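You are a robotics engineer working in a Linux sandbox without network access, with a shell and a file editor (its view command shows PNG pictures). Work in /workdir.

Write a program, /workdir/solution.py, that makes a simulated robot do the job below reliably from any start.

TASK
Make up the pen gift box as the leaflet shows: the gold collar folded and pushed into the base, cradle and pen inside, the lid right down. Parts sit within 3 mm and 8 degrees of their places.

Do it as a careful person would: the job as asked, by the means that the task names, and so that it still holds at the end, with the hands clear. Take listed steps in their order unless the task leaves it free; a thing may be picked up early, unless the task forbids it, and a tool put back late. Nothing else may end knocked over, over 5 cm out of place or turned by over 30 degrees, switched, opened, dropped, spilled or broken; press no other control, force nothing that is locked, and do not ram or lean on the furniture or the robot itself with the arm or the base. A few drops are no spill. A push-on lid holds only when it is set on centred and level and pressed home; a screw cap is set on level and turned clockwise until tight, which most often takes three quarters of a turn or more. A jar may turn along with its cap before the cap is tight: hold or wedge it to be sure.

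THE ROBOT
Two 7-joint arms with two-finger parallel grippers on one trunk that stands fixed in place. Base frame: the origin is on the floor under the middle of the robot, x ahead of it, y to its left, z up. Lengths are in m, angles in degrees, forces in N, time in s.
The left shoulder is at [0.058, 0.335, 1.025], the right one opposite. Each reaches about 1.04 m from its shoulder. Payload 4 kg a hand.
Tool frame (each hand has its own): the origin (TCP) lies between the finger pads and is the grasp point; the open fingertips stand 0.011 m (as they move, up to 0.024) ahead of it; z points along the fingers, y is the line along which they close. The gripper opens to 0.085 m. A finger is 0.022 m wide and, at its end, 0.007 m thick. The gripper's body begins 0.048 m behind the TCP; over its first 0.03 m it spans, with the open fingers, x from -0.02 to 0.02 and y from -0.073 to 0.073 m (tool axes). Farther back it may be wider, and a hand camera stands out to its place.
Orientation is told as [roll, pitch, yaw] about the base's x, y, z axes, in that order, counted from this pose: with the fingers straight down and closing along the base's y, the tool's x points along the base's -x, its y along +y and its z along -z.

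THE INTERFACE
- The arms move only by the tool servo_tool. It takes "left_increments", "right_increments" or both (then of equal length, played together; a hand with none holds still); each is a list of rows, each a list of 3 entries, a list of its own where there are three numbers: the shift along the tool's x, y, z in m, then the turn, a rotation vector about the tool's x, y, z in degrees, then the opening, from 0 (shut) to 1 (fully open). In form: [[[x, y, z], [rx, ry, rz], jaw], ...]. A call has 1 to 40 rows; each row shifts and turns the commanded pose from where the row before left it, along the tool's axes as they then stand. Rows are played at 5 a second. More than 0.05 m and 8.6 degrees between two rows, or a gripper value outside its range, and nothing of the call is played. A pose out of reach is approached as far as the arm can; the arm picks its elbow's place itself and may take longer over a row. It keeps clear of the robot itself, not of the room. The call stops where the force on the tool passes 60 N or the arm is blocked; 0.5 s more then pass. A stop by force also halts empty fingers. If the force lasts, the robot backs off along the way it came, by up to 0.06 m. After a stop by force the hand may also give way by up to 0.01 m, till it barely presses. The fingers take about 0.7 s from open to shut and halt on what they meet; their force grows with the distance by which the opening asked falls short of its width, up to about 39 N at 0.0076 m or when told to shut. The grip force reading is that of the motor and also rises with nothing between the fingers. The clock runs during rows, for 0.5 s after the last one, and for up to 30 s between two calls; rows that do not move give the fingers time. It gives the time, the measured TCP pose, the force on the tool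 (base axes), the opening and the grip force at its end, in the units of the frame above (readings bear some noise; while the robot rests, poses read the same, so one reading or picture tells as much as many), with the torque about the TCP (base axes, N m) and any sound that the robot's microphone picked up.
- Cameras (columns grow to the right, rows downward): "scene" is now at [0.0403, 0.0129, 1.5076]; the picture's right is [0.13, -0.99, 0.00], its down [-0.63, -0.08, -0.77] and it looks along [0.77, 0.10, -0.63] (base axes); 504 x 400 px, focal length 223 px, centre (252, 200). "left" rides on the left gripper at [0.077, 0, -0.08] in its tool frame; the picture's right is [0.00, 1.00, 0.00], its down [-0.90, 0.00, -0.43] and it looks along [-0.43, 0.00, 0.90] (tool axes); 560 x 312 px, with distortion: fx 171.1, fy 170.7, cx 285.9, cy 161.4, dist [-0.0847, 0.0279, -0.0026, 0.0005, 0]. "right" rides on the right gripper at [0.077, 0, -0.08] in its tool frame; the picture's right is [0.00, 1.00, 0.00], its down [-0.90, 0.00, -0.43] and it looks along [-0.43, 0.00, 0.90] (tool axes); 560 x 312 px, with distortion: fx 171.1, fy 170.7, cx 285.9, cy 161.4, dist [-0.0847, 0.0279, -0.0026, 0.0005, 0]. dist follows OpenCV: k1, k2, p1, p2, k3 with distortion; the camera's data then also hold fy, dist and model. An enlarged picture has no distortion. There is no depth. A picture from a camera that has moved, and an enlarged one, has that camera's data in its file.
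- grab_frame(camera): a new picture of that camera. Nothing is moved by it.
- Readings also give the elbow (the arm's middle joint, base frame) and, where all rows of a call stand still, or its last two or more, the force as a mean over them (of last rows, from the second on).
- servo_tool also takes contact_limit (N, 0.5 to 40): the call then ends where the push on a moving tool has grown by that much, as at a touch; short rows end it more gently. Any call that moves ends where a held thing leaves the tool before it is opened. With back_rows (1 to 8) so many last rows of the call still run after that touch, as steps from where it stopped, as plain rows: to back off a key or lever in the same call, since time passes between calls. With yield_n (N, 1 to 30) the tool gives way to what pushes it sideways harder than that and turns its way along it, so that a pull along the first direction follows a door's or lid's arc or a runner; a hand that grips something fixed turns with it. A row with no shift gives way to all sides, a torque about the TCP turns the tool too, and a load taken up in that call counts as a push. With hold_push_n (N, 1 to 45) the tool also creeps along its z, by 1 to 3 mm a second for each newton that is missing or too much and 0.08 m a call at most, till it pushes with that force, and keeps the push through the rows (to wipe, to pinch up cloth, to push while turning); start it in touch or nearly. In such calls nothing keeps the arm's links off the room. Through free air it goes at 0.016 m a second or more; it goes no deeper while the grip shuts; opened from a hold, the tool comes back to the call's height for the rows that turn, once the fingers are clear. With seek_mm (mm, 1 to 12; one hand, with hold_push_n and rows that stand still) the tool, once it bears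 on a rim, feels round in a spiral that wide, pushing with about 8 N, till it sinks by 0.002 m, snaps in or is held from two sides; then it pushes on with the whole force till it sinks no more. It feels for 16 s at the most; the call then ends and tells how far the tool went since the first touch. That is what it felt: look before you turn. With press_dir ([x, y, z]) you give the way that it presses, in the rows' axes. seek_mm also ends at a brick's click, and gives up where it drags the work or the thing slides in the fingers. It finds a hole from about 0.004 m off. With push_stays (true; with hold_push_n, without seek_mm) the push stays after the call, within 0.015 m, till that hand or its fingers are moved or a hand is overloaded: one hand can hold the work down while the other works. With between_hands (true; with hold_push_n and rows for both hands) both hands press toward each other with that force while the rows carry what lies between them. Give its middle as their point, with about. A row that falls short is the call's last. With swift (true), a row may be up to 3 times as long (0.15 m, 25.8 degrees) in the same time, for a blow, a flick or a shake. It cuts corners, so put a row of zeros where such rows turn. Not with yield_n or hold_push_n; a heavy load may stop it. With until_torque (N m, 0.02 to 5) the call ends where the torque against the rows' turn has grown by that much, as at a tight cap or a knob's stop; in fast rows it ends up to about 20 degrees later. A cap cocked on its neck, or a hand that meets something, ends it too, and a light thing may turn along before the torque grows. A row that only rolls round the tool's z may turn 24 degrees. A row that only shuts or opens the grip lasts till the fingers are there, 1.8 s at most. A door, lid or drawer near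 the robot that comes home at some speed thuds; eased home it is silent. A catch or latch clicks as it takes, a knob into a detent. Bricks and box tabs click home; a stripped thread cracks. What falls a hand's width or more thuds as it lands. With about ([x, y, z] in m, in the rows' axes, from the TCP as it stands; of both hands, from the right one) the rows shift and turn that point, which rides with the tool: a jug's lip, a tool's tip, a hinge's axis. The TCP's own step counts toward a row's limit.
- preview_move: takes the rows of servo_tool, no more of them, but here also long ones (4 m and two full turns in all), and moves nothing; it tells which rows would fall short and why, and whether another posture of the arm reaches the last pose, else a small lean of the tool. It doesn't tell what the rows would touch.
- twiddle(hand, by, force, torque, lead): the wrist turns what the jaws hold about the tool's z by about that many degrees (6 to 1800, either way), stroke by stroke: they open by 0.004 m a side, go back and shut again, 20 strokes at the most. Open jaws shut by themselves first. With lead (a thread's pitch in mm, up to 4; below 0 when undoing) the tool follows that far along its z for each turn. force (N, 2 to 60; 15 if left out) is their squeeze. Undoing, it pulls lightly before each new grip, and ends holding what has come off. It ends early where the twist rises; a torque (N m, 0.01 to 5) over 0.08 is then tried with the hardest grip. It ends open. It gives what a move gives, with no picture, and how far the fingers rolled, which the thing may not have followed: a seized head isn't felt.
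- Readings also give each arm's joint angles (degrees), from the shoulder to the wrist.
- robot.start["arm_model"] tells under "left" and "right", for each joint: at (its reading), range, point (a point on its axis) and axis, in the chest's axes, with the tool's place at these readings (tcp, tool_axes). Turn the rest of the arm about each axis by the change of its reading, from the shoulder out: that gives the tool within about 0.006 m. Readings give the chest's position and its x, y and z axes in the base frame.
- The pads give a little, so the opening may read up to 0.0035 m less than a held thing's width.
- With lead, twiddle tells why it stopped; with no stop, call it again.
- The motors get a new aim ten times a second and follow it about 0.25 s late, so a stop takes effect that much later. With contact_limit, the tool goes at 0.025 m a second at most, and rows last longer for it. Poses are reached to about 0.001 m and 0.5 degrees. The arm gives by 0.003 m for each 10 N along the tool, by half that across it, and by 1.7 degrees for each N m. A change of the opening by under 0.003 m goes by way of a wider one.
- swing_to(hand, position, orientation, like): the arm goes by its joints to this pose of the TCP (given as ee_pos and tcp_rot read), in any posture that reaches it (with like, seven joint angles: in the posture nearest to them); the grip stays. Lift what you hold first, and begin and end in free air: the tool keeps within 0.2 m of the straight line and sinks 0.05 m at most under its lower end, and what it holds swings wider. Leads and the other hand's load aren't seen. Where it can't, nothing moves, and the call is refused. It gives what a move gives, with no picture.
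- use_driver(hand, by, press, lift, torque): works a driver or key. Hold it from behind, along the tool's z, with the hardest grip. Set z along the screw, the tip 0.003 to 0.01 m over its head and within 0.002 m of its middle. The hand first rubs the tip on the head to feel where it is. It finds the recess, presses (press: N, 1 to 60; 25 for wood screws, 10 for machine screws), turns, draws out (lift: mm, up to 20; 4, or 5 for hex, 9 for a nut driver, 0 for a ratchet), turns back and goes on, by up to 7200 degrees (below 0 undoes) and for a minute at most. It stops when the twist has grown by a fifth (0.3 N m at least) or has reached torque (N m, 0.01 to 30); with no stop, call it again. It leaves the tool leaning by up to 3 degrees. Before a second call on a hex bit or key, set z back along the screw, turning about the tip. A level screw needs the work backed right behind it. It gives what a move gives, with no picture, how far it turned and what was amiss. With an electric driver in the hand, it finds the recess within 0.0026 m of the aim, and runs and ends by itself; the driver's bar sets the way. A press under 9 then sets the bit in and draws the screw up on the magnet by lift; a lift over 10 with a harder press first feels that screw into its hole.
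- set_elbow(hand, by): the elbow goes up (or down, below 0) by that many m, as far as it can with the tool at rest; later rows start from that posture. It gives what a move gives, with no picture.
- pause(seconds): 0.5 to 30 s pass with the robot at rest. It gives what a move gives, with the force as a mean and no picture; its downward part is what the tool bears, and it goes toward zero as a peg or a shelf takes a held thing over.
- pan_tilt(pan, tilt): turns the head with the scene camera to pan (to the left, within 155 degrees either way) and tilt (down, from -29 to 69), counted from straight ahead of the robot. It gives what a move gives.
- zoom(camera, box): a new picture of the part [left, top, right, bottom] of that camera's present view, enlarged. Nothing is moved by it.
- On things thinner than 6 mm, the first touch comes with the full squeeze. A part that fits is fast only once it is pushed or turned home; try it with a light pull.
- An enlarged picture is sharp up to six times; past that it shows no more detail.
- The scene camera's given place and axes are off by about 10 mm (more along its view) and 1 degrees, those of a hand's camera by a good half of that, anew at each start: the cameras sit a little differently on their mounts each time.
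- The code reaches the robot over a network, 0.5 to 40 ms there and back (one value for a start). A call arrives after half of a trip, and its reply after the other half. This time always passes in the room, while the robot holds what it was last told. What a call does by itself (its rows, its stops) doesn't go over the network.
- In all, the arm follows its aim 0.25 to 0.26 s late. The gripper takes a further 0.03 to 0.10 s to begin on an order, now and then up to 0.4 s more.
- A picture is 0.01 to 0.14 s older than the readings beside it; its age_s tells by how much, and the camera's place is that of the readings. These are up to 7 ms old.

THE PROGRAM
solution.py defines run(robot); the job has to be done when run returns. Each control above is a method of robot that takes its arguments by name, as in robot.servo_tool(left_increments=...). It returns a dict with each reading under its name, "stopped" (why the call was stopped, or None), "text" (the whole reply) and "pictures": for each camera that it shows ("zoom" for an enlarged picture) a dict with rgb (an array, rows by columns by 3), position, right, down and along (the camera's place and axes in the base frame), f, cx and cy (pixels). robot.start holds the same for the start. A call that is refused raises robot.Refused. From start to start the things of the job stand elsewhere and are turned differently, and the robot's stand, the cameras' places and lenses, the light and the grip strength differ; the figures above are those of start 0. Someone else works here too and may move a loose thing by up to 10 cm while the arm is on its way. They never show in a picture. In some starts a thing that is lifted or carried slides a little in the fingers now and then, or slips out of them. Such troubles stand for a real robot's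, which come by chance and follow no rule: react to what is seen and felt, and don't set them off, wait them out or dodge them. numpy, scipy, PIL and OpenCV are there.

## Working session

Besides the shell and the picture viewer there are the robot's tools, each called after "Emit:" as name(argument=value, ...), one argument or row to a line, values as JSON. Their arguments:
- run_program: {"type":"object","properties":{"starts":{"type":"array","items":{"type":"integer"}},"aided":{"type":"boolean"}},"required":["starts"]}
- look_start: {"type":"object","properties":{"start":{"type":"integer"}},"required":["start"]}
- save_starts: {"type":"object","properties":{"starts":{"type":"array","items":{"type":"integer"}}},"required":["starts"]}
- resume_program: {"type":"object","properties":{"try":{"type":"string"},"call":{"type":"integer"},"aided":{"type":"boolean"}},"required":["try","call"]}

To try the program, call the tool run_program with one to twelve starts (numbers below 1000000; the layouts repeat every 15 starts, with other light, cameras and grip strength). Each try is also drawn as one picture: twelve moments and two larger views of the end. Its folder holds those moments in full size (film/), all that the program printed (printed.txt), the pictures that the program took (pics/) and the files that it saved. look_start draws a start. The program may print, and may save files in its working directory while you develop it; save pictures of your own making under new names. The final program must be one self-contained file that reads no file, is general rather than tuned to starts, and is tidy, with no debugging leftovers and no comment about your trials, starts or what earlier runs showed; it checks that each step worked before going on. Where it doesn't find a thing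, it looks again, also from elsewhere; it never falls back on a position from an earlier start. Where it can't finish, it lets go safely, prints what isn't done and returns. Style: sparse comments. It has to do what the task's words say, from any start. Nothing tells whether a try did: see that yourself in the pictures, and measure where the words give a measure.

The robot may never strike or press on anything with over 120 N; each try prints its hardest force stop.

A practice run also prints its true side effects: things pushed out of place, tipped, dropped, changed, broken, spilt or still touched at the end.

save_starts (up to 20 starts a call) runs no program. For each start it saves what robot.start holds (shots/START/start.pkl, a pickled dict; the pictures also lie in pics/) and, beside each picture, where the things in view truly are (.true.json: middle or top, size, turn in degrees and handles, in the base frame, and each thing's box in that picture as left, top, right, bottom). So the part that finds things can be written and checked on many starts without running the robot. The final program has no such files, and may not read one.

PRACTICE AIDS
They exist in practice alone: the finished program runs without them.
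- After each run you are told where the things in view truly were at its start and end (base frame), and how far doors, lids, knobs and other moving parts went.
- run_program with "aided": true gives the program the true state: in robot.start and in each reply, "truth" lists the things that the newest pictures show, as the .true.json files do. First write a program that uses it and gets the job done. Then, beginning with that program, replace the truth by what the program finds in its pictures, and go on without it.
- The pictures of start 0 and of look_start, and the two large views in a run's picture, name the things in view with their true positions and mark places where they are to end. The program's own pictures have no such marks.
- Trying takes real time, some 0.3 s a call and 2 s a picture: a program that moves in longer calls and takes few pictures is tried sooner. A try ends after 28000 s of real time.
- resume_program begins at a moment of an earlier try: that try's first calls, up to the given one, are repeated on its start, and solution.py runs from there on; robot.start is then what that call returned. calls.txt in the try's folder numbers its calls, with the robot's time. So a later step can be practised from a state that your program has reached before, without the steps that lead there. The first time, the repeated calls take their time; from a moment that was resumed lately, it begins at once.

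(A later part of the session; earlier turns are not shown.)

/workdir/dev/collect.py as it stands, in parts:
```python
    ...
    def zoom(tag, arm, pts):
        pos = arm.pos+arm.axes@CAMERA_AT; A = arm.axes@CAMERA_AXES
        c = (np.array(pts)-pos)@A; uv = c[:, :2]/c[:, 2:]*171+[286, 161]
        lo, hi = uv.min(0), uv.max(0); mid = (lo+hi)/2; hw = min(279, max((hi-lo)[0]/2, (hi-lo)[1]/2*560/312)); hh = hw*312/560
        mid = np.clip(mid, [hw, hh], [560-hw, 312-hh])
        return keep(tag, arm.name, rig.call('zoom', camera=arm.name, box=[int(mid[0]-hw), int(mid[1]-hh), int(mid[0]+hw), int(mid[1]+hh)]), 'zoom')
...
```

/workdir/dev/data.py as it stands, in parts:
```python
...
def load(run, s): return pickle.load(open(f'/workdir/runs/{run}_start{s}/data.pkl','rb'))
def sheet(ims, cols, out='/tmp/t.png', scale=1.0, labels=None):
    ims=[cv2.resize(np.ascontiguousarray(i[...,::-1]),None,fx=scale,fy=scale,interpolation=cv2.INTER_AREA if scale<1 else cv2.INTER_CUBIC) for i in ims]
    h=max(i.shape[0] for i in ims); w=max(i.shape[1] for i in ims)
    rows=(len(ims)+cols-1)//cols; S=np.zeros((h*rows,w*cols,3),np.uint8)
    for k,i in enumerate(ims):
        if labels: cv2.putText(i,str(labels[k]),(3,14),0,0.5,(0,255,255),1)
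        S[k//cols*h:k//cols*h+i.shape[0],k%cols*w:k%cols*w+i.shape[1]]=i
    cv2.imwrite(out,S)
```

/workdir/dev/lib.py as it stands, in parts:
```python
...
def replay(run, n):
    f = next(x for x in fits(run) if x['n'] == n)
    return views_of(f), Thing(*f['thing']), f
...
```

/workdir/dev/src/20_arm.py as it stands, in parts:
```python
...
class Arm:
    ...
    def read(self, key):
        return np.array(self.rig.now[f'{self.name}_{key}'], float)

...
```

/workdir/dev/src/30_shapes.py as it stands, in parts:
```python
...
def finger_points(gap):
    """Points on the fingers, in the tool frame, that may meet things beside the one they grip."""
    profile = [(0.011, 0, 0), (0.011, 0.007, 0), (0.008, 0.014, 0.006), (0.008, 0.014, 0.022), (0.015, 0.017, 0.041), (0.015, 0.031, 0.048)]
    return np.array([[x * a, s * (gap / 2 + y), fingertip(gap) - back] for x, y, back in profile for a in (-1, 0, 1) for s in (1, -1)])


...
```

```bash
cd /workdir; grep -n -B14 -A14 "pen down" runs/031_start17/log.txt | cut -c1-220; sed -n 444,458p runs/031_start17/calls.txt | cut -c1-260; grep -h "pen down" runs/0{26,27,29,30,31}_*/log.txt | cut -c1-200
```

```text
118-[411 563s] aim 0.9667 [-0.22 -2.96  0.38 -0.22 -0.03 -0.  ]
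119-[411 563s] DONE cradle base[0.606, 0.033, 0.752] y90.0 t0 collar[0.607, 0.032, 0.744] y-90.0 t0 cradle[0.607, 0.033, 0.755] y90.0 t0 pen[0.657, -0.12, 0.746] y-118.0 t0 lid[0.848, -0.008, 0.75] y45.0 t0
120-[411 563s] ===== pen
121-[416 572s] stands 0.8205 [0.37 0.14 0.  ] -0.7956
122-[419 577s] #59 pen  right [ 657.  -119.7  739.7] tilt [-0.2  0. ] [0.] m [1.] err [ 0.1  0.4 -0.3] yaw 0.3
123-[420 577s] #60 rest  right [ 700.4 -149.8  739.6] tilt [ 0. -0.]  m [0.96] err [ 0.4  0.2 -0.4] yaw 0.2
124-[423 580s] #61 pen  right [ 657.  -120.1  739.2] tilt [-0.6  0. ] [-0.] m [1. 1.] err [ 0.1 -0.  -0.8] yaw 0.3
125-[423 580s] grip pen 1.5505 gap 0.026 tilt 11.3808 at [-3.67  0.   26.18] None
126-[430 589s] grasp right pen width 0.0117 force 42.3 [0.1 0.6 0.2] [-1.86  1.5   1.67]
127-[433 591s] #62 pen held right [ 654.7 -121.5  798.9] tilt [-0.9 -0.1] [-0.1] m [1.] err [-0.3 -0.4 -0.1] yaw 0.4
128-[436 594s] stands 0.9805 [0.05 0.44 0.  ] -0.0657
129-[437 594s] #63 pen held right [607.1  34.9 800.1] tilt [0.5 0.1] [0.] m [0.93 1.  ] err [ 0.1 -0.1  0.1] yaw -0.5
130-[440 596s] stands 0.974 [0.01 0.51 0.  ] -0.0445
131-[441 596s] #64 pen held right [606.   34.5 789.3] tilt [-0.  0.] [0.1] m [0.67 0.94] err [0.  0.5 0.3] yaw 0.0
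132:[450 606s] pen down [-0.07  0.22  0.83] [0.4 0.  2.2] pen[0.606, 0.033, 0.769] y-90.0 t34 cradle[0.608, 0.034, 0.755] y90.0 t0
133-[453 609s] MOVED velvet pen cradle [0.606, 0.034, 0.756] 90.0 -> [0.606, 0.032, 0.816] 90.0 tilt 3 hand 0.10 pack>insert_pen>let_go>move
134-[453 609s] MOVED lacquer pen [0.606, 0.034, 0.768] -90.0 -> [0.606, 0.032, 0.827] -90.0 tilt 40 hand 0.08 pack>insert_pen>let_go>move
135-[454 612s] MOVED velvet pen cradle [0.606, 0.032, 0.816] 90.0 -> [0.606, 0.032, 0.771] 89.0 tilt 12 hand 0.07 measure_box>measure>look_from>travel
136-[454 612s] MOVED lacquer pen [0.606, 0.032, 0.827] -90.0 -> [0.606, 0.036, 0.782] -91.0 tilt 57 hand 0.06 measure_box>measure>look_from>travel
137-[456 613s] #65 box  right [606.1  34.1 739.6] tilt [ 0. -0.] [86.1 89.  87.5 88.7  0.4  0.1] m [0.76] err [ 1.1  0.1 -0.4] yaw -0.1
138-[459 618s] #66 box  right [606.   34.3 739.6] tilt [-0.  0.] [86.5 88.8 88.2 88.9  1.5 -0. ] m [0.77 0.88] err [ 1.   0.3 -0.4] yaw -0.1
139-[459 618s] #67 cradle packed right [606.7  32.6 744.2] tilt [ 0. -0.]  m [0.45 0.13] err [  0.7   0.6 -15.8] yaw 1.3
140-[459 618s] #68 pen packed right [605.9  35.  760.3] tilt [0.5 0. ] [0.3] m [0.74 0.07] err [ -0.1  -1.1 -15.7] yaw 0.3
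141-[460 618s] aim 0.9802 [ 0.75 -7.    0.81 -0.42  0.02  0.05]
142-[460 618s] SETBACK the pen is not in its place at work:1711 > <lambda>:1703 > pack:1596
143-[463 627s] ===== pen
144-[465 628s] stands 0.8939 [-0.82 -0.38  0.  ] -0.3825
145-[468 634s] #69 box  left [605.7  34.4 739.6] tilt [-0. -0.] [86.6 88.9 88.2 88.9  1.5 -0. ] m [0.82] err [ 0.7  0.4 -0.4] yaw -0.1
146-[471 637s] #70 box  left [605.5  34.3 739.5] tilt [-0.  0.] [86.7 88.7 88.  88.9  1.2  0.1] m [0.74 0.88] err [ 0.5  0.3 -0.5] yaw -0.0
444 599.8 s servo_tool
445 600.7 s servo_tool
446 601.7 s servo_tool
447 603.0 s servo_tool
448 603.9 s servo_tool
449 605.2 s servo_tool
450 605.9 s servo_tool
451 607.3 s servo_tool
452 608.0 s servo_tool
453 609.4 s servo_tool
454 611.7 s servo_tool
455 612.7 s pause
456 612.8 s zoom
457 617.0 s servo_tool
458 618.0 s pause
[249 346s] pen down [ 0.27 -0.15  7.22] [ 0.2 -1.1  6.1]
[301 409s] pen down [ 0.67 -0.3   1.92] [-0.2 -0.6  2.5]
[273 364s] pen down [1.25 0.05 5.41] [-0.5 -0.8  3.1]
[262 362s] pen down [ 0.13 -1.23  5.09] [-3.2  0.5  8.9]
[296 410s] pen down [ 0.24 -0.04  1.31] [-1.4 -0.4  4.5]
[278 382s] pen down [ 0.87 -0.22  2.35] [-0.3  0.1  3.1]
[258 359s] pen down [0.29 0.43 3.2 ] [ 0.  -0.2  1.7]
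[251 342s] pen down [0.28 0.17 3.85] [-1.6  0.3  3.1]
[265 357s] pen down [0.58 0.37 4.12] [-0.2  1.3  3.5]
[253 345s] pen down [-0.06  0.12  3.61] [-0.2  0.7  4.2]
[300 411s] pen down [0.29 0.34 5.97] [-0.4 -1.9  2.8]
[260 354s] pen down [-0.09  0.01  3.06] [1.3 0.4 3.2]
[258 366s] pen down [0.51 0.42 5.53] [-0.6 -0.1  4.2]
[289 397s] pen down [-0.1  -0.3   6.21] [ 0.6 -0.9  2.9]
[271 366s] pen down [ 0.58 -0.15  2.3 ] [ 1.2 -1.2  2.9]
[305 415s] pen down [1.78 0.91 2.98] [ 0.  -1.1  5.9]
[283 384s] pen down [ 0.03 -0.1   4.52] [-1.1 -0.4  2.7]
[260 350s] pen down [0.55 0.33 3.78] [-0.2 -0.9  3.8]
[281 368s] pen down [-0.24  0.38  3.25] [1.3 0.1 2.3]
[425 554s] pen down [ 0.48 -0.15  1.93] [0.1 0.4 2.9]
[276 374s] pen down [ 0.23 -0.16  2.27] [-2.  -1.3  5.4]
[282 376s] pen down [0.28 0.89 0.11] [0.1 0.1 0.3] pen[0.583, -0.089, 0.77] y90.0 t1 cradle[0.582, -0.09, 0.755] y90.0 t0
[318 436s] pen down [ 0.57 -0.49  0.53] [-1.  -0.1  0.6] pen[0.593, 0.253, 0.774] y90.0 t126 cradle[0.593, 0.251, 0.755] y90.0 t0
[299 406s] pen down [0.65 1.03 1.01] [ 0.3 -0.3 -0.3] pen[0.586, 0.21, 0.772] y76.0 t2 cradle[0.584, 0.21, 0.755] y-105.0 t0
[309 409s] pen down [ 0.66 -0.02  0.04] [ 0.  -0.2  0. ] pen[0.584, -0.09, 0.77] y91.0 t96 cradle[0.583, -0.091, 0.755] y91.0 t0
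[450 606s] pen down [-0.07  0.22  0.83] [0.4 0.  2.2] pen[0.606, 0.033, 0.769] y-90.0 t34 cradle[0.608, 0.034, 0.755] y90.0 t0
```

```bash
cd /workdir; ls dev; cat dev/build.py; ls runs/031_start17 | head -30; grep -E "^(44[5-9]|45[0-4]) " runs/031_start17/joints.txt; python3 - <<'E'
import json,glob
f=sorted(glob.glob('shots/0/pics/*scene*.true.json')+glob.glob('shots/0/*scene*.true.json'))
print(f)
for o in json.load(open(f[0])) if f else []: print(o)
E
```

```text
base.py
build.py
collect.py
data.py
e1.py
e2.py
e3.py
e4.py
e5.py
e6.py
e7.py
e8.py
e9.py
ed.py
faults.py
kin.py
layouts.py
lib.py
model.py
plan.py
refit.py
show.py
src
src_v1
src_v2
sum.py
t1.py
t2.py
t3.py
t4.py
x1.py
x2.py
x3.py
x4.py
import glob, sys, re
final = 'final' in sys.argv
files = sorted(glob.glob('/workdir/dev/src/[1-8]*.py')) + ([] if final else ['/workdir/dev/src/90_debug.py'])
s = ''.join(open(f).read() for f in files)
if final: s = ''.join(l for l in s.splitlines(True) if '#DBG' not in l)
for extra in sys.argv[1:]:
    if extra.endswith('.py'): s += '\n' + open(extra).read()
open('/workdir/solution.py', 'w').write(s.rstrip('\n') + '\n')
compile(s, 'solution.py', 'exec'); print(len(s.splitlines()), 'lines')
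calls.txt
film
film.png
fits.pkl
joints.txt
log.txt
pics
printed.txt
solution.py
445 hover>hover>settle>move                  L [-23  18   2  93  -1  68  25] [450. 502. 999.] R [ 13  61 -38  62  27  59  46] [607.  29. 807.]
446 hover>hover>settle>move                  L [-23  18   2  93  -1  68  25] [450. 502. 999.] R [ 12  61 -38  63  26  58  46] [606.  30. 808.]
447 <lambda>>pack>insert_pen>move            L [-23  18   2  93  -1  68  25] [450. 502. 999.] R [ 13  62 -38  63  27  57  46] [607.  30. 794.]
448 pack>insert_pen>settle>move              L [-23  18   2  93  -1  68  25] [450. 502. 999.] R [ 13  62 -37  63  27  57  46] [607.  30. 794.]
449 <lambda>>pack>insert_pen>lower           L [-23  18   2  93  -1  68  25] [450. 502. 999.] R [ 13  62 -37  63  27  57  46] [606.  29. 791.]
450 pack>insert_pen>lower>move               L [-23  18   2  93  -1  68  25] [450. 502. 999.] R [ 13  62 -37  63  27  57  45] [606.  30. 791.]
451 pack>insert_pen>let_go>move              L [-23  18   2  93  -1  68  25] [450. 502. 999.] R [ 13  62 -37  63  27  57  45] [605.  30. 791.]
452 pack>insert_pen>let_go>move              L [-23  18   2  93  -1  68  25] [450. 502. 999.] R [ 13  62 -37  63  27  57  45] [605.  30. 791.]
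453 pack>insert_pen>let_go>move              L [-23  18   2  93  -1  68  25] [450. 502. 999.] R [ 13  58 -38  60  25  63  46] [606.  28. 851.]
454 measure_box>measure>look_from>travel     L [-23  18   2  93  -1  68  25] [450. 502. 999.] R [ 23  42 -18  85  18  42 -13] [561.   3. 864.]
['shots/0/pics/000_scene.true.json']
time_s
things
```

```bash
cd /workdir; grep -E "#[0-9]+ cradle" runs/031_start17/log.txt | cut -c1-160; cat dev/lib.py | head -60; python3 -c "
import json
d=json.load(open('shots/0/pics/000_scene.true.json'))
for o in d['things']: print(o)"
```

```text
[41 67s] #4 cradle  scene [762.7 316.9 739.7] tilt [ 0. -0.]  m [0.95] err [ 0.7  1.9 -0.3] yaw 0.4
[306 444s] #43 cradle  left [761.5 315.2 739.6] tilt [-0.  0.]  m [0.96] err [-0.5  0.2 -0.4] yaw 0.5
[309 447s] #44 cradle  left [761.5 315.2 739.7] tilt [-0.  0.]  m [0.95 0.9 ] err [-0.5  0.2 -0.3] yaw 0.5
[317 457s] #45 cradle held left [761.5 316.9 798.9] tilt [-0.3 -0.1]  m [0.89] err [-0.5  0.9 -0.1] yaw 0.6 t0
[321 462s] #46 cradle held left [609.3  30.1 800.4] tilt [-0.3  0.1]  m [0.74 0.92] err [ 0.3 -0.9  0.4] yaw 0.2 t0
[325 465s] #47 cradle held left [609.6  29.7 788.4] tilt [0.  0.1]  m [0.77 0.95] err [-0.4 -0.3  0.4] yaw 0.4 t1
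[340 480s] #48 cradle held left [609.7  35.  802. ] tilt [-10.6  -0.6]  m [0.87 0.94] err [-0.2 -0.   0.8] yaw -0.1 t11
[344 485s] #49 cradle held left [608.6  33.1 789.9] tilt [-0.6 -0.4]  m [0.7  0.96] err [-0.3  0.   0.9] yaw 0.4 t0
[358 500s] #50 cradle held left [609.9  29.4 798.8] tilt [ 8.3 -0.2]  m [0.77 0.96] err [-0.1 -1.   0.6] yaw 0.1 t9
[362 504s] #51 cradle held left [609.4  32.8 788.2] tilt [-0. -0.]  m [0.94 0.93] err [-0.6 -0.2  1.2] yaw 0.2 t0
[389 538s] #54 cradle held left [605.5  31.4 800.1] tilt [-0.8 -0.5]  m [0.87 0.92] err [-0.4 -0.7  1.1] yaw -0.4 t0
[393 540s] #55 cradle held left [606.   30.5 790.2] tilt [-0.3 -0.5]  m [0.75 0.96] err [ 0.1 -0.6  1.2] yaw 0.1 t1
[410 563s] #58 cradle packed left [607.1  33.  743.9] tilt [-0.2  0. ]  m [0.93 0.88] err [ 0.1  0.  -0.1] yaw 0.1
[459 618s] #67 cradle packed right [606.7  32.6 744.2] tilt [ 0. -0.]  m [0.45 0.13] err [  0.7   0.6 -15.8] yaw 1.3
[471 637s] #71 cradle packed left [606.2  32.1 744.3] tilt [ 0.4 -0. ]  m [0.46 0.13] err [  0.2   0.  -15.7] yaw 1.3
[498 678s] #79 cradle packed left [606.2  32.  744.3] tilt [ 0.3 -0. ]  m [0.43 0.17] err [  0.2  -0.  -15.7] yaw 1.1
[527 720s] #87 cradle packed left [606.3  32.2 744.3] tilt [ 0.4 -0. ]  m [0.41 0.18] err [  0.3   0.1 -15.7] yaw 1.1
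[556 762s] #95 cradle packed left [606.6  29.5 744.5] tilt [ 0.3 -0. ]  m [0.43 0.17] err [  0.6  -0.5 -15.5] yaw 1.1
[585 807s] #103 cradle packed left [606.8  30.1 744.5] tilt [ 0.3 -0. ]  m [0.44 0.17] err [  0.8   0.1 -15.5] yaw 0.2
[612 848s] #111 cradle packed left [606.7  29.1 744.5] tilt [ 0.4 -0. ]  m [0.48 0.13] err [  0.7   0.  -15.5] yaw 0.6
[639 892s] #119 cradle packed left [606.3  29.2 744.6] tilt [ 0.4 -0. ]  m [0.44 0.16] err [  0.3   0.1 -15.4] yaw 0.2
import glob, pickle, numpy as np
from dev.data import *
for f in sorted(glob.glob('/workdir/dev/src/[1-8]*.py')): exec(compile(open(f).read(), f, 'exec'))
class DBG:
    say = fit = step = trace = staticmethod(lambda *a, **k: None)
NAMES = {'base': 'pen box base', 'box': 'pen box base', 'closed': 'pen box base', 'collar': 'gold card collar', 'cradle': 'velvet pen cradle', 'pen': 'lacquer pen', 'lid': 'pen box lid', 'rest': 'pen rest'}
np.set_printoptions(precision=2, suppress=True, linewidth=200)
def fits(run):
    with open(glob.glob(f'/workdir/runs/{run}/fits.pkl')[0], 'rb') as f:
        while True:
            try: yield pickle.load(f)
            except EOFError: return
def views_of(f):
    views = []
    for v in f['views']:
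        c = Camera(v['cam'][0]); c.white, c.offset = v['cam'][1:]
        views.append(View(c, dict(v['pic'], rgb=cv2.imdecode(v['png'], 1)), [Solid(n, 'pen' if n == 'pen' else t, p) for n, t, p in v['about']]))
    return views
def replay(run, n):
    f = next(x for x in fits(run) if x['n'] == n)
    return views_of(f), Thing(*f['thing']), f
def err(thing, f):
    o = f['truth'][NAMES[thing.name]]; h = 0.00075 if thing.name == 'collar' else o['size'][2]/2
    return np.r_[(thing.at([0, 0, h])-o['centre'])*1e3, wrap(thing.yaw-o['yaw'], 180)]
def draw(view, things=(), scale=1.5, occl=True):
    im = cv2.resize(view.rgb.astype(np.uint8), None, fx=scale, fy=scale, interpolation=cv2.INTER_CUBIC)
    def P(uv): return tuple(int(x) for x in ((np.array(uv)+0.5)*scale-0.5)*16)
    if occl:
        g = np.stack(np.meshgrid(np.arange(0, view.size[0], 2.), np.arange(0, view.size[1], 2.)), -1)
        m = cv2.resize(view.hidden(g).astype(np.uint8), im.shape[1::-1], interpolation=cv2.INTER_NEAREST)
        cv2.drawContours(im, cv2.findContours(m, cv2.RETR_LIST, cv2.CHAIN_APPROX_SIMPLE)[0], -1, (0, 120, 255), 1)
    for t in things:
        parts = t.parts()
        for r, c in zip(*outline(view, t.name, parts, 0.0)):
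            g = borders(view, c, r[None, 6:], r[None, 3:5], 3)[0]
            cv2.circle(im, P(r[6:]), 16, (0, 255, 0) if abs(g) < 0.6 else (0, 255, 255) if abs(g) < 1.3 else (255, 0, 255), -1, cv2.LINE_AA, 4)
    return im
def maps(view, names=('black', 'green', 'gold')):
    return (np.dstack([view.maps[n] for n in names])*255).astype(np.uint8)
{'name': 'pen box base', 'centre': [0.802, 0.118, 0.752], 'size': [0.172, 0.058, 0.024], 'yaw': 177.0, 'tilt': 0, 'foot_top_z': [0.74, 0.764], 'box': [245, 210, 264, 241]}
{'name': 'gold card collar', 'centre': [0.627, 0.102, 0.753], 'size': [0.164, 0.05, 0.002], 'yaw': -102.0, 'tilt': 0, 'foot_top_z': [0.752, 0.753], 'box': [232, 245, 273, 266]}
{'name': 'velvet pen cradle', 'centre': [0.744, 0.383, 0.751], 'size': [0.161, 0.047, 0.022], 'yaw': 143.0, 'tilt': 0, 'foot_top_z': [0.74, 0.762], 'box': [180, 227, 203, 236]}
{'name': 'lacquer pen', 'centre': [0.565, -0.086, 0.746], 'size': [0.138, 0.012, 0.012], 'yaw': 129.0, 'tilt': 0, 'foot_top_z': [0.74, 0.752], 'box': [284, 267, 313, 284]}
{'name': 'pen box lid', 'centre': [0.849, -0.25, 0.75], 'size': [0.172, 0.058, 0.02], 'yaw': 36.0, 'tilt': 0, 'foot_top_z': [0.74, 0.76], 'box': [316, 212, 343, 242]}
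{'name': 'gold card collar front wall', 'centre': [0.586, 0.111, 0.753], 'handles': [[0.579, 0.112, 0.753]], 'moves': 'turns', 'axis': [0.22, 0.98, 0.0], 'pivot': [0.602, 0.107, 0.753], 'now': -0.0, 'shut_open': [90.0, 0.0], 'box': [229, 254, 269, 273]}
{'name': 'gold card collar left wall', 'centre': [0.648, 0.198, 0.753], 'handles': [[0.65, 0.205, 0.753]], 'moves': 'turns', 'axis': [0.98, -0.22, 0.0], 'pivot': [0.645, 0.182, 0.753], 'now': -0.0, 'shut_open': [90.0, 0.0], 'box': [225, 243, 236, 254]}
{'name': 'gold card collar back wall', 'centre': [0.668, 0.093, 0.753], 'handles': [[0.674, 0.091, 0.753]], 'moves': 'turns', 'axis': [-0.22, -0.98, 0.0], 'pivot': [0.651, 0.096, 0.753], 'now': -0.0, 'shut_open': [90.0, 0.0], 'box': [237, 240, 275, 256]}
{'name': 'gold card collar right wall', 'centre': [0.605, 0.006, 0.753], 'handles': [[0.604, -0.001, 0.753]], 'moves': 'turns', 'axis': [-0.98, 0.22, 0.0], 'pivot': [0.609, 0.022, 0.753], 'now': -0.0, 'shut_open': [90.0, 0.0], 'box': [270, 256, 281, 268]}
{'name': 'pen rest', 'centre': [0.65, -0.2, 0.745], 'size': [0.09, 0.04, 0.01], 'yaw': -90.0, 'tilt': 0, 'foot_top_z': [0.74, 0.749], 'box': [315, 255, 339, 267]}
```

```bash
cd /workdir; python3 - <<'E'
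from dev.lib import *
ims=[]
for n in (43,44,58):
    views,t,f=replay('031_start17',n)
    v=views[-1]
    g=np.clip((v.rgb/255)**0.45*330-40,0,255).astype(np.uint8)
    ims.append(cv2.resize(g,None,fx=1.6,fy=1.6,interpolation=cv2.INTER_CUBIC))
print([i.shape for i in ims])
cv2.imwrite('/tmp/t.png',np.vstack(ims)[...,::-1])
E
```

```text
[(499, 896, 3), (499, 896, 3), (499, 896, 3)]
```

View /tmp/t.png

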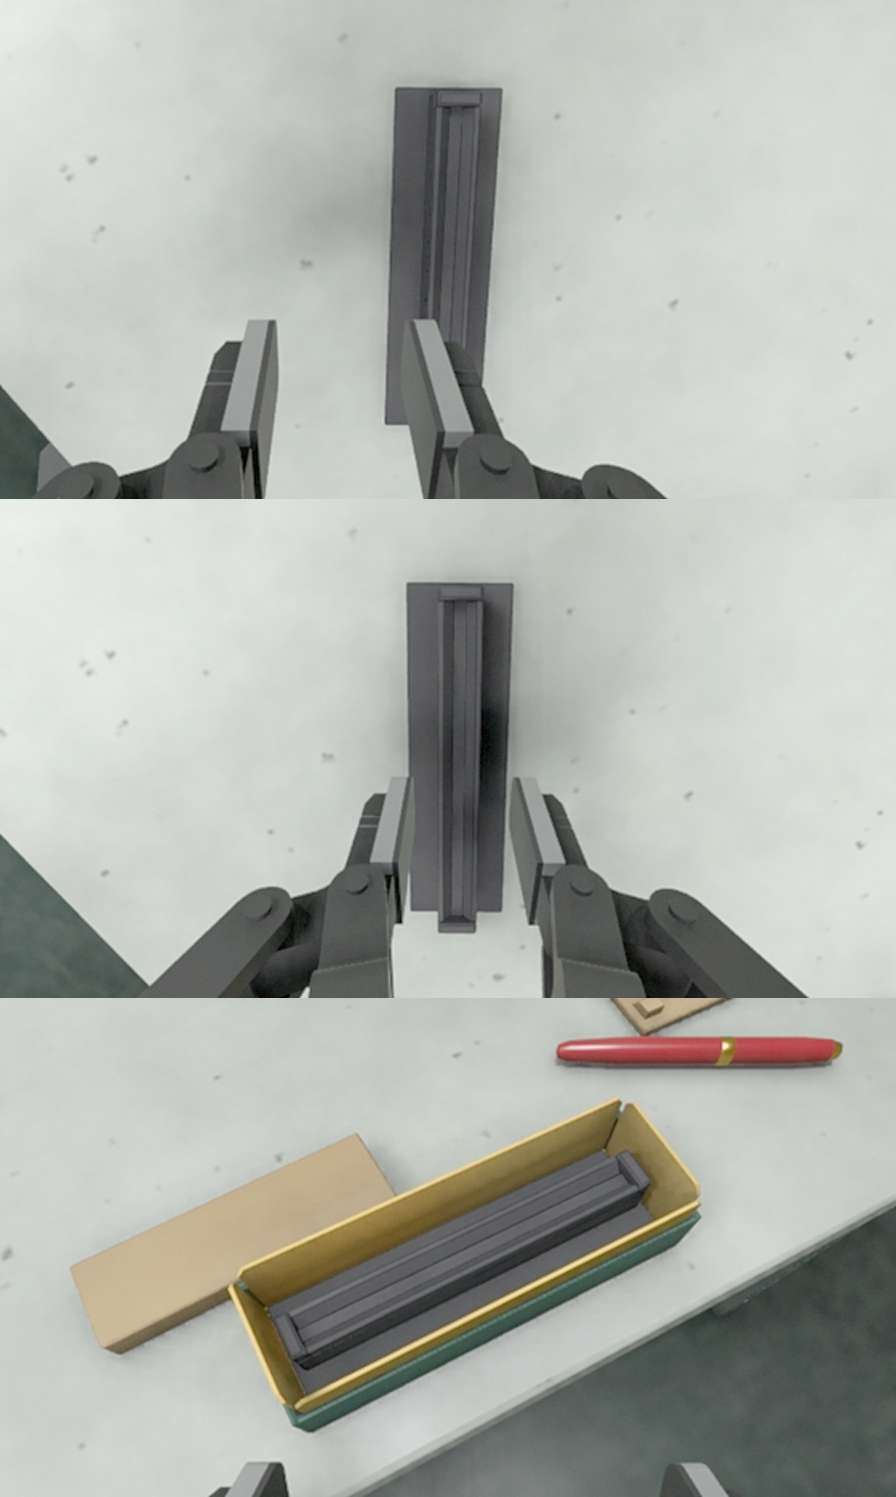

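```bash
cd /workdir; cat dev/x4.py | head -60; cat dev/base.py | head -70
```

```text
def run(robot):
    def T(r, n): return next((o for o in r.get('truth') or [] if o['name'] == n), None)
    def step(dz, gap, n=1):
        r = robot.servo_tool(right_increments=[[[0, 0, dz/n], [0, 0, 0], gap/0.085]]*n)
        print(dz, gap, np.round(np.array(r['right_ee_pos'])*1e3, 1), r['right_ft_force'], r['right_width'], r['right_gripper_force'], [(T(r, k) or {}).get('centre') for k in ('velvet pen cradle', 'lacquer pen')], r['stopped'])
        return r
    print(robot.start['right_ee_pos'], robot.start['right_width'], robot.start['right_ft_force'])
    robot.zoom(camera='right', box=[190, 130, 390, 242])
    step(0, 0.0166, 3)
    robot.zoom(camera='right', box=[190, 130, 390, 242])
    step(0, 0.0166, 1)
    step(0, 0.0166, 1)
    for i in range(4):
        step(-0.002, 0.0166)
    robot.zoom(camera='right', box=[190, 130, 390, 242])
import numpy as np, cv2
from scipy.spatial.transform import Rotation as Rot
np.set_printoptions(precision=4, suppress=True, linewidth=160)
DOWN = np.diag([-1., 1., -1.])
Z = np.array([0, 0, 1.])
def rpy(roll=0., pitch=0., yaw=0.):
    return Rot.from_euler('xyz', [roll, pitch, yaw], degrees=True).as_matrix() @ DOWN
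def rz(a): return Rot.from_euler('z', a, degrees=True).as_matrix()
def unit(v): v = np.asarray(v, float); return v/np.linalg.norm(v)
def rot(axis, a): return Rot.from_rotvec(unit(axis)*np.radians(a)).as_matrix()
def frame(z, x):
    z = unit(z); x = unit(np.asarray(x, float)-z*(z@x)); return np.c_[x, np.cross(z, x), z]
def hdir(a): return np.array([np.cos(np.radians(a)), np.sin(np.radians(a)), 0])
class Kin:
    def __init__(s, m, chest):
        s.q0 = np.radians(m['at']); s.lo, s.hi = np.radians(m['range']).T
        s.lo[6], s.hi[6] = -99, 99
        s.pt = np.array(m['point'])+chest; s.ax = np.array(m['axis']); s.ax /= np.linalg.norm(s.ax, axis=1)[:, None]
        s.tcp = np.array(m['tcp'])+chest; s.R = np.array(m['tool_axes']).T
    def fk(s, q):
        Rs = Rot.from_rotvec(s.ax*(q-s.q0)[:, None]).as_matrix()
        R = np.eye(3); t = np.zeros(3); P = []; A = []
        for i in range(7):
            P.append(R@s.pt[i]+t); A.append(R@s.ax[i])
            t = t+R@(s.pt[i]-Rs[i]@s.pt[i]); R = R@Rs[i]
        return R@s.tcp+t, R@s.R, np.array(P), np.array(A)
    def ik(s, p, R, q, it=40):
        q = np.array(q, float)
        for _ in range(it):
            p1, R1, P, A = s.fk(q)
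            e = np.r_[p-p1, 0.3*Rot.from_matrix(R@R1.T).as_rotvec()]
            if np.linalg.norm(e) < 5e-4: break
            J = np.r_[np.cross(A, p1-P).T, 0.3*A.T]
            for _ in range(2):
                dq = J.T@np.linalg.solve(J@J.T+1e-4*np.eye(6), e)
                bad = ((q+dq > s.hi) | (q+dq < s.lo)); J[:, bad] = 0
                if not bad.any(): break
            q = np.clip(q+dq*min(1, 0.3/max(1e-9, np.abs(dq).max())), s.lo, s.hi)
        return q, np.linalg.norm(e)
class Arm:
    def __init__(s, bot, name):
        s.bot, s.name = bot, name
        s.kin = Kin(bot.last['arm_model'][name], np.array(bot.last['chest position']))
        s.sync(); s.jaw = min(1., bot.last[name+'_width']/0.085)
    def sync(s):
        s.p, s.R = s.pos, s.rot
    pos = property(lambda s: np.array(s.bot.last[s.name+'_ee_pos']))
    rot = property(lambda s: rpy(*s.bot.last[s.name+'_tcp_rot']))
    force = property(lambda s: np.array(s.bot.last[s.name+'_ft_force']))
    torque = property(lambda s: np.array(s.bot.last[s.name+'_torque']))
    width = property(lambda s: s.bot.last[s.name+'_width'])
    grip = property(lambda s: s.bot.last[s.name+'_gripper_force'])
    joints = property(lambda s: s.bot.last[s.name+'_joint angles'])
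    def rows(s, way, step=0.04, turn=8., ):
        rows = []; p, R, j = s.p, s.R, s.jaw
        for w in way:
            p1 = p if w[0] is None else np.asarray(w[0], float)
            R1 = R if w[1] is None else w[1]
            j1 = j if w[2] is None else w[2]
            rv = Rot.from_matrix(R.T @ R1).as_rotvec()
            n = int(max(1, np.ceil(np.linalg.norm(p1-p)/step-1e-6), np.ceil(np.degrees(np.linalg.norm(rv))/turn-1e-6), w[3] if len(w) > 3 else 1))
            for k in range(n):
                Rk = R @ Rot.from_rotvec(rv*k/n).as_matrix()
                rows.append([(Rk.T @ (p1-p)/n).tolist(), np.degrees(rv/n).tolist(), float(np.clip(j+(j1-j)*(k+1)/n, 0, 1))])
            p, R, j = p1, R1, j1
        return rows, (p, R, j)
    def path(s, way, step=0.04, turn=8., **kw):
        rows, end = s.rows(way, step, turn)
        for i in range(0, len(rows), 40):
            r = s.bot.call('servo_tool', **{s.name+'_increments': rows[i:i+40]}, **kw)
```

```bash
cd /workdir; cat > dev/x5.py <<'E'
def run(robot):
    S = dict(robot.start)
    def T(n): 
        o = next((o for o in S.get('truth') or [] if o['name'] == n), None)
        return o and (o['centre'], o['tilt'])
    def step(dz, gap, n=1, still=2):
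        R = Rotation.from_euler('xyz', S['right_tcp_rot'], degrees=True).as_matrix() @ np.diag([-1.0, 1.0, -1.0])
        d = (R.T @ (Z*dz/n)).tolist()
        r = robot.servo_tool(right_increments=[[d, [0, 0, 0], gap/0.085]]*n + [[[0, 0, 0], [0, 0, 0], gap/0.085]]*still)
        S.update(r)
        low = (np.array(r['right_ee_pos']) + finger_points(r['right_width']) @ R.T)[:, 2].min()
        print('%5.1f %4.1f' % (dz*1e3, gap*1e3), 'low %.1f' % (low*1e3), r['right_ft_force'], r['right_width'], r['right_gripper_force'], T('velvet pen cradle'), T('lacquer pen'), r['stopped'])
    print(S['right_ee_pos'], S['right_width'], S['right_tcp_rot'])
    g = 0.0055
    step(-0.012, g, 3)
    for i in range(7): step(-0.0008, g)
    robot.zoom(camera='right', box=[190, 130, 390, 242])
    step(0, 0.015, 3)
    robot.zoom(camera='right', box=[190, 130, 390, 242])
    for i in range(4): step(0.0015, 0.015)
    robot.zoom(camera='right', box=[190, 130, 390, 242])
    step(0, 0.017, 3); step(0, 0.02, 3)
    step(0.002, 0.02)
E
python3 dev/build.py dev/x5.py
```

```text
1827 lines
```

Emit:
resume_program(
  try="031_start17",
  call=446,
  aided=true,
)

```text
start 17: the program ran to its end; ended at 622 s after 19 calls; force stops 0; side effects: none; picture: runs/032_start17/film.png
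truly, at the start (base frame, m): pen box base middle [0.856, 0.149, 0.752], turned 171.0 degrees; gold card collar middle [0.664, 0.11, 0.753], turned -88.0 degrees; velvet pen cradle middle [0.762, 0.315, 0.751], turned -126.0 degrees; lacquer pen middle [0.657, -0.12, 0.746], turned -118.0 degrees; pen box lid middle [0.848, -0.008, 0.75], turned 45.0 degrees; pen rest middle [0.7, -0.15, 0.745], turned -90.0 degrees; gold card collar right wall middle [0.668, 0.012, 0.753], turned to -0.0 degrees (shut 90.0, open 0.0); gold card collar front wall middle [0.623, 0.109, 0.753], turned to -0.0 degrees (shut 90.0, open 0.0); gold card collar left wall middle [0.661, 0.209, 0.753], turned to -0.0 degrees (shut 90.0, open 0.0); gold card collar back wall middle [0.706, 0.112, 0.753], turned to -0.0 degrees (shut 90.0, open 0.0)
truly, at the end (base frame, m): pen box base middle [0.605, 0.033, 0.752], turned 90.0 degrees; gold card collar middle [0.605, 0.032, 0.744], turned -90.0 degrees; velvet pen cradle middle [0.606, 0.033, 0.755], turned 90.0 degrees; lacquer pen middle [0.606, 0.033, 0.767], turned -90.0 degrees; pen box lid middle [0.848, -0.008, 0.75], turned 45.0 degrees; gold card collar back wall middle [0.631, 0.033, 0.76], turned to 89.1 degrees (shut 90.0, open 0.0); gold card collar front wall middle [0.579, 0.032, 0.76], turned to 86.9 degrees (shut 90.0, open 0.0); gold card collar right wall middle [0.606, -0.05, 0.76], turned to 89.8 degrees (shut 90.0, open 0.0); gold card collar left wall middle [0.605, 0.116, 0.76], turned to 86.9 degrees (shut 90.0, open 0.0); wooden block middle [0.665, 0.111, 0.746], turned -88.0 degrees; pen rest middle [0.7, -0.15, 0.745], turned -90.0 degrees
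truly, parts that move: gold card collar right wall turns from 90 (shut) to 0 (open) degrees: -0 at the start, -5.3 to 90.2 on the way, 89.8 at the end; gold card collar front wall turns from 90 (shut) to 0 (open) degrees: -0 at the start, -0.4 to 88.6 on the way, 86.9 at the end; gold card collar left wall turns from 90 (shut) to 0 (open) degrees: -0 at the start, -4.1 to 97 on the way, 86.9 at the end; gold card collar back wall turns from 90 (shut) to 0 (open) degrees: -0 at the start, -0.1 to 92 on the way, 89.1 at the end
[0.6058, 0.0298, 0.8084] 0.0115 [0.0, 12.2, -89.7]
-12.0  5.5 low 769.9 [-0.9, 0.2, -0.2] 0.0115 41.9 ([0.607, 0.033, 0.755], 0) ([0.606, 0.034, 0.774], 34) None
 -0.8  5.5 low 770.0 [-0.7, -0.6, -0.1] 0.0115 42.8 ([0.607, 0.033, 0.755], 0) ([0.606, 0.034, 0.774], 34) None
 -0.8  5.5 low 769.2 [0.4, 0.6, -0.3] 0.0115 42.6 ([0.607, 0.033, 0.755], 0) ([0.606, 0.034, 0.773], 34) None
 -0.8  5.5 low 767.7 [0.5, 0.0, -0.4] 0.0115 42.5 ([0.607, 0.033, 0.755], 0) ([0.606, 0.034, 0.772], 34) None
 -0.8  5.5 low 767.6 [0.1, -0.1, -0.4] 0.0115 42.1 ([0.607, 0.033, 0.755], 0) ([0.606, 0.033, 0.772], 34) None
 -0.8  5.5 low 766.3 [0.0, 0.2, -1.0] 0.0115 42.6 ([0.607, 0.033, 0.755], 0) ([0.606, 0.033, 0.771], 34) None
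 -0.8  5.5 low 766.3 [-0.7, -0.3, -0.7] 0.0115 41.6 ([0.607, 0.033, 0.755], 0) ([0.606, 0.033, 0.771], 34) None
 -0.8  5.5 low 765.5 [0.4, 0.2, -0.4] 0.0115 42.7 ([0.607, 0.033, 0.755], 0) ([0.605, 0.033, 0.77], 34) None
  0.0 15.0 low 765.5 [-0.2, 0.1, -0.8] 0.0142 0.1 ([0.606, 0.033, 0.755], 0) ([0.606, 0.033, 0.767], 50) None
  1.5 15.0 low 766.7 [-0.2, -0.8, -0.8] 0.0142 0.0 ([0.606, 0.033, 0.755], 0) ([0.606, 0.033, 0.767], 50) None
  1.5 15.0 low 768.4 [0.3, 0.7, -0.2] 0.0142 0.1 ([0.606, 0.033, 0.755], 0) ([0.606, 0.033, 0.767], 50) None
  1.5 15.0 low 769.5 [-1.1, -0.4, 0.3] 0.0142 0.1 ([0.606, 0.033, 0.755], 0) ([0.606, 0.033, 0.767], 50) None
  1.5 15.0 low 771.5 [-0.7, 0.7, -0.4] 0.0142 0.1 ([0.606, 0.033, 0.755], 0) ([0.606, 0.033, 0.767], 50) None
  0.0 17.0 low 771.5 [0.0, -0.7, 0.1] 0.0174 0.0 ([0.606, 0.033, 0.755], 0) ([0.606, 0.033, 0.767], 50) None
  0.0 20.0 low 771.5 [0.0, 1.0, -0.2] 0.02 0.1 ([0.606, 0.033, 0.755], 0) ([0.606, 0.033, 0.767], 50) None
  2.0 20.0 low 773.4 [0.5, 0.5, 0.1] 0.02 0.2 ([0.606, 0.033, 0.755], 0) ([0.606, 0.033, 0.767], 50) None
```

```bash
cd /workdir; python3 - <<'E'
s=open('dev/x5.py').read()
a=s.index("    g = 0.0055")
s=s[:a]+'''    g = 0.0055
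    step(-0.016, g, 3)
    for i in range(6): step(-0.0007, g)
    step(0, 0.015, 3)
    for i in range(3): step(0.002, 0.015)
    robot.zoom(camera='right', box=[190, 130, 390, 242])
    step(0, 0.017, 3); step(0, 0.02, 3)
    step(0.002, 0.02)
'''
open('dev/x5.py','w').write(s)
E
python3 dev/build.py dev/x5.py
```

```text
1825 lines
```

Emit:
resume_program(
  try="031_start17",
  call=446,
  aided=true,
)

```text
start 17: the program ran to its end; ended at 620 s after 15 calls; force stops 0; side effects: none; picture: runs/033_start17/film.png
truly, at the start (base frame, m): pen box base middle [0.856, 0.149, 0.752], turned 171.0 degrees; gold card collar middle [0.664, 0.11, 0.753], turned -88.0 degrees; velvet pen cradle middle [0.762, 0.315, 0.751], turned -126.0 degrees; lacquer pen middle [0.657, -0.12, 0.746], turned -118.0 degrees; pen box lid middle [0.848, -0.008, 0.75], turned 45.0 degrees; pen rest middle [0.7, -0.15, 0.745], turned -90.0 degrees; gold card collar right wall middle [0.668, 0.012, 0.753], turned to -0.0 degrees (shut 90.0, open 0.0); gold card collar front wall middle [0.623, 0.109, 0.753], turned to -0.0 degrees (shut 90.0, open 0.0); gold card collar left wall middle [0.661, 0.209, 0.753], turned to -0.0 degrees (shut 90.0, open 0.0); gold card collar back wall middle [0.706, 0.112, 0.753], turned to -0.0 degrees (shut 90.0, open 0.0)
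truly, at the end (base frame, m): pen box base middle [0.605, 0.032, 0.752], turned 90.0 degrees; gold card collar middle [0.605, 0.032, 0.744], turned -90.0 degrees; velvet pen cradle middle [0.606, 0.032, 0.755], turned 90.0 degrees; lacquer pen middle [0.606, 0.034, 0.767], turned -90.0 degrees; pen box lid middle [0.848, -0.008, 0.75], turned 45.0 degrees; gold card collar back wall middle [0.631, 0.032, 0.76], turned to 89.1 degrees (shut 90.0, open 0.0); gold card collar front wall middle [0.579, 0.032, 0.76], turned to 86.9 degrees (shut 90.0, open 0.0); gold card collar right wall middle [0.605, -0.05, 0.76], turned to 89.8 degrees (shut 90.0, open 0.0); gold card collar left wall middle [0.605, 0.115, 0.76], turned to 86.9 degrees (shut 90.0, open 0.0); wooden block middle [0.665, 0.111, 0.746], turned -88.0 degrees; pen rest middle [0.7, -0.15, 0.745], turned -90.0 degrees
truly, parts that move: gold card collar right wall turns from 90 (shut) to 0 (open) degrees: -0 at the start, -0 to 89.8 on the way, 89.8 at the end; gold card collar front wall turns from 90 (shut) to 0 (open) degrees: -0 at the start, -0 to 86.9 on the way, 86.9 at the end; gold card collar left wall turns from 90 (shut) to 0 (open) degrees: -0 at the start, -0 to 86.9 on the way, 86.9 at the end; gold card collar back wall turns from 90 (shut) to 0 (open) degrees: -0 at the start, -0 to 89.1 on the way, 89.1 at the end
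[0.6058, 0.0298, 0.8084] 0.0115 [0.0, 12.2, -89.7]
-16.0  5.5 low 766.1 [-0.9, 0.2, -0.2] 0.0115 41.9 ([0.607, 0.033, 0.755], 0) ([0.607, 0.034, 0.77], 34) None
 -0.7  5.5 low 765.3 [-0.5, 0.0, 0.4] 0.0115 42.9 ([0.607, 0.033, 0.755], 0) ([0.607, 0.034, 0.77], 34) None
 -0.7  5.5 low 765.3 [0.5, 0.6, -0.2] 0.0115 42.6 ([0.607, 0.033, 0.755], 0) ([0.607, 0.034, 0.77], 34) None
 -0.7  5.5 low 765.1 [0.2, 0.4, 2.8] 0.0115 42.1 ([0.607, 0.033, 0.755], 0) ([0.607, 0.034, 0.769], 34) None
 -0.7  5.5 low 764.9 [1.6, 0.1, 2.8] 0.0115 41.5 ([0.607, 0.033, 0.755], 0) ([0.606, 0.034, 0.769], 34) None
 -0.7  5.5 low 764.8 [0.7, 0.6, 4.2] 0.0115 42.2 ([0.607, 0.033, 0.755], 0) ([0.606, 0.034, 0.769], 34) None
 -0.7  5.5 low 764.8 [1.0, 0.9, 3.7] 0.0115 42.3 ([0.606, 0.033, 0.755], 0) ([0.606, 0.034, 0.769], 34) None
  0.0 15.0 low 765.0 [0.3, -0.3, -0.4] 0.0149 0.9 ([0.605, 0.032, 0.755], 0) ([0.605, 0.034, 0.767], 34) None
  2.0 15.0 low 764.6 [0.3, 0.9, 1.2] 0.0153 1.2 ([0.606, 0.033, 0.755], 0) ([0.606, 0.034, 0.767], 34) None
  2.0 15.0 low 766.5 [-0.8, 0.1, -0.2] 0.0153 1.6 ([0.606, 0.033, 0.757], 0) ([0.606, 0.034, 0.768], 34) None
  2.0 15.0 low 768.5 [-1.0, -0.4, 0.1] 0.0153 2.0 ([0.606, 0.033, 0.759], 0) ([0.606, 0.034, 0.77], 34) None
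  0.0 17.0 low 768.5 [0.3, 0.3, 0.4] 0.0172 0.1 ([0.606, 0.032, 0.755], 0) ([0.606, 0.034, 0.767], 34) None
  0.0 20.0 low 768.5 [0.5, -0.1, 0.3] 0.02 0.0 ([0.606, 0.032, 0.755], 0) ([0.606, 0.034, 0.767], 34) None
  2.0 20.0 low 770.4 [0.8, -0.3, -0.8] 0.02 0.1 ([0.606, 0.032, 0.755], 0) ([0.606, 0.034, 0.767], 34) None
```

```bash
cd /workdir; cat dev/ed.py; grep -nE "FAULT|SETBACK|dropped|spot|=====" runs/031_start19/log.txt | cut -c1-230 | head -20; grep -nE "FAULT|SETBACK|dropped|spot|=====|grasp" runs/031_start18/log.txt | cut -c1-230 | head -24;  grep -lE "FAULT flatdrop" runs/0*/log.txt
```

```text
class F:
    def __init__(self, name):
        import glob
        self.path = glob.glob(f'/workdir/dev/src/{name}*.py')[0]; self.s = open(self.path).read()
    def rep(self, a, b):
        assert self.s.count(a) == 1, (self.s.count(a), a)
        self.s = self.s.replace(a, b); return self
    def sub(self, a, b, new):
        assert self.s.count(a) == 1, (self.s.count(a), a)
        i = self.s.index(a); j = self.s.index(b, i)
        self.s = self.s[:i] + new + self.s[j:]; return self
    def __enter__(self): return self
    def __exit__(self, kind, *a):
        if kind is None: open(self.path, 'w').write(self.s)
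1:[0 0s] ===== measuring the table
6:[39 64s] ===== collar
13:[41 66s] spot base [574.   -30.   740.12] 90.0 score 0.0111
38:[135 207s] FAULT traydrop
41:[138 212s] dropped base[0.574, -0.03, 0.752] y-90.0 t0 collar[0.588, -0.016, 0.807] y-90.0 t2 cradle[0.737, 0.351, 0.751] y-135.0 t0 pen[0.628, -0.245, 0.746] y-38.0 t84 lid[0.781, -0.043, 0.75] y50.0 t0
42:[138 212s] SETBACK the held thing left the tool at work:1711 > collar_step:1577 > set_tray:1821 > drop:1816
43:[138 212s] SETBACK there is no room for the collar at work:1709 > recover:1676 > put_tray_back:1694 > tray_place:1371 > free_spot:1130
44:[138 212s] SETBACK there is no room for the collar at work:1709 > recover:1676 > put_tray_back:1694 > tray_place:1371 > free_spot:1130
45:[138 212s] SETBACK there is no room for the collar at work:1709 > recover:1676 > put_tray_back:1694 > tray_place:1371 > free_spot:1130
46:[138 212s] SETBACK there is no room for the collar at work:1709 > recover:1676 > put_tray_back:1694 > tray_place:1371 > free_spot:1130
47:[138 212s] SETBACK there is no room for the collar at work:1709 > recover:1676 > put_tray_back:1694 > tray_place:1371 > free_spot:1130
48:[138 212s] SETBACK there is no room for the collar at work:1709 > recover:1676 > put_tray_back:1694 > tray_place:1371 > free_spot:1130
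49:[138 212s] SETBACK there is no room for the collar at work:1709 > recover:1676 > put_tray_back:1694 > tray_place:1371 > free_spot:1130
1:[0 0s] ===== measuring the table
6:[38 64s] ===== collar
14:[40 66s] spot base [583.    45.   740.15] 75.0 score 0.0228
19:[53 89s] grasp left base width 0.0582 force 21.0 [-0.1  0.6 -0.5] [0.19 0.97 0.78]
27:[86 132s] grasp right collar width 0.0469 force 20.2 [-0.1 -0.1  0.5] [-0.56 -0.67 -0.12]
28:[89 138s] FAULT stationdrop
30:[91 141s] dropped base[0.583, 0.045, 0.752] y76.0 t0 collar[0.598, -0.005, 0.765] y-88.0 t0 cradle[0.768, 0.298, 0.751] y122.0 t0 pen[0.568, -0.2, 0.751] y-85.0 t0 lid[0.787, -0.297, 0.75] y130.0 t0
31:[91 141s] SETBACK the held thing left the tool at work:1711 > collar_step:1577 > fold_collar:1543 > present:1835 > drop:1816
32:[96 151s] ===== collar
35:[98 152s] spot collar [610.   255.   740.15] 90.0 score 0.0173
38:[109 169s] grasp right collar width 0.0477 force 19.8 [-0.7 -0.9  0.3] [-1.04  0.46  0.58]
39:[110 170s] spot collar [ 799.   -105.    740.15] 60.0 score 0.0167
46:[140 214s] grasp right collar width 0.0406 force 0.1 [-0.1  0.1  3.4] [ 1.08 -0.04  2.6 ]
47:[141 216s] SETBACK the fingers missed the collar at work:1711 > collar_step:1577 > fold_collar:1537 > take_blank:1829 > take_blank:1361 > grasp:1012
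48:[143 221s] ===== collar
53:[158 240s] grasp right collar width 0.0413 force 2.2 [ 0.3 -1.8  4.9] [ 1.18 -0.71  2.6 ]
54:[159 242s] SETBACK the fingers missed the collar at work:1711 > collar_step:1577 > fold_collar:1537 > take_blank:1829 > take_blank:1361 > grasp:1012
55:[161 247s] ===== collar
60:[174 263s] grasp right collar width 0.0408 force 0.5 [ 1.4 -1.4  3.1] [-0.09 -1.34  2.6 ]
61:[175 265s] SETBACK the fingers missed the collar at work:1711 > collar_step:1577 > fold_collar:1537 > take_blank:1829 > take_blank:1361 > grasp:1012
62:[177 270s] ===== collar
67:[189 285s] grasp right collar width 0.0402 force 0.1 [ 1.  -0.9  3. ] [ 0.55 -0.23  2.8 ]
68:[190 287s] SETBACK the fingers missed the collar at work:1711 > collar_step:1577 > fold_collar:1537 > take_blank:1829 > take_blank:1361 > grasp:1012
69:[192 292s] ===== collar
runs/030_start19/log.txt
runs/031_start16/log.txt
```

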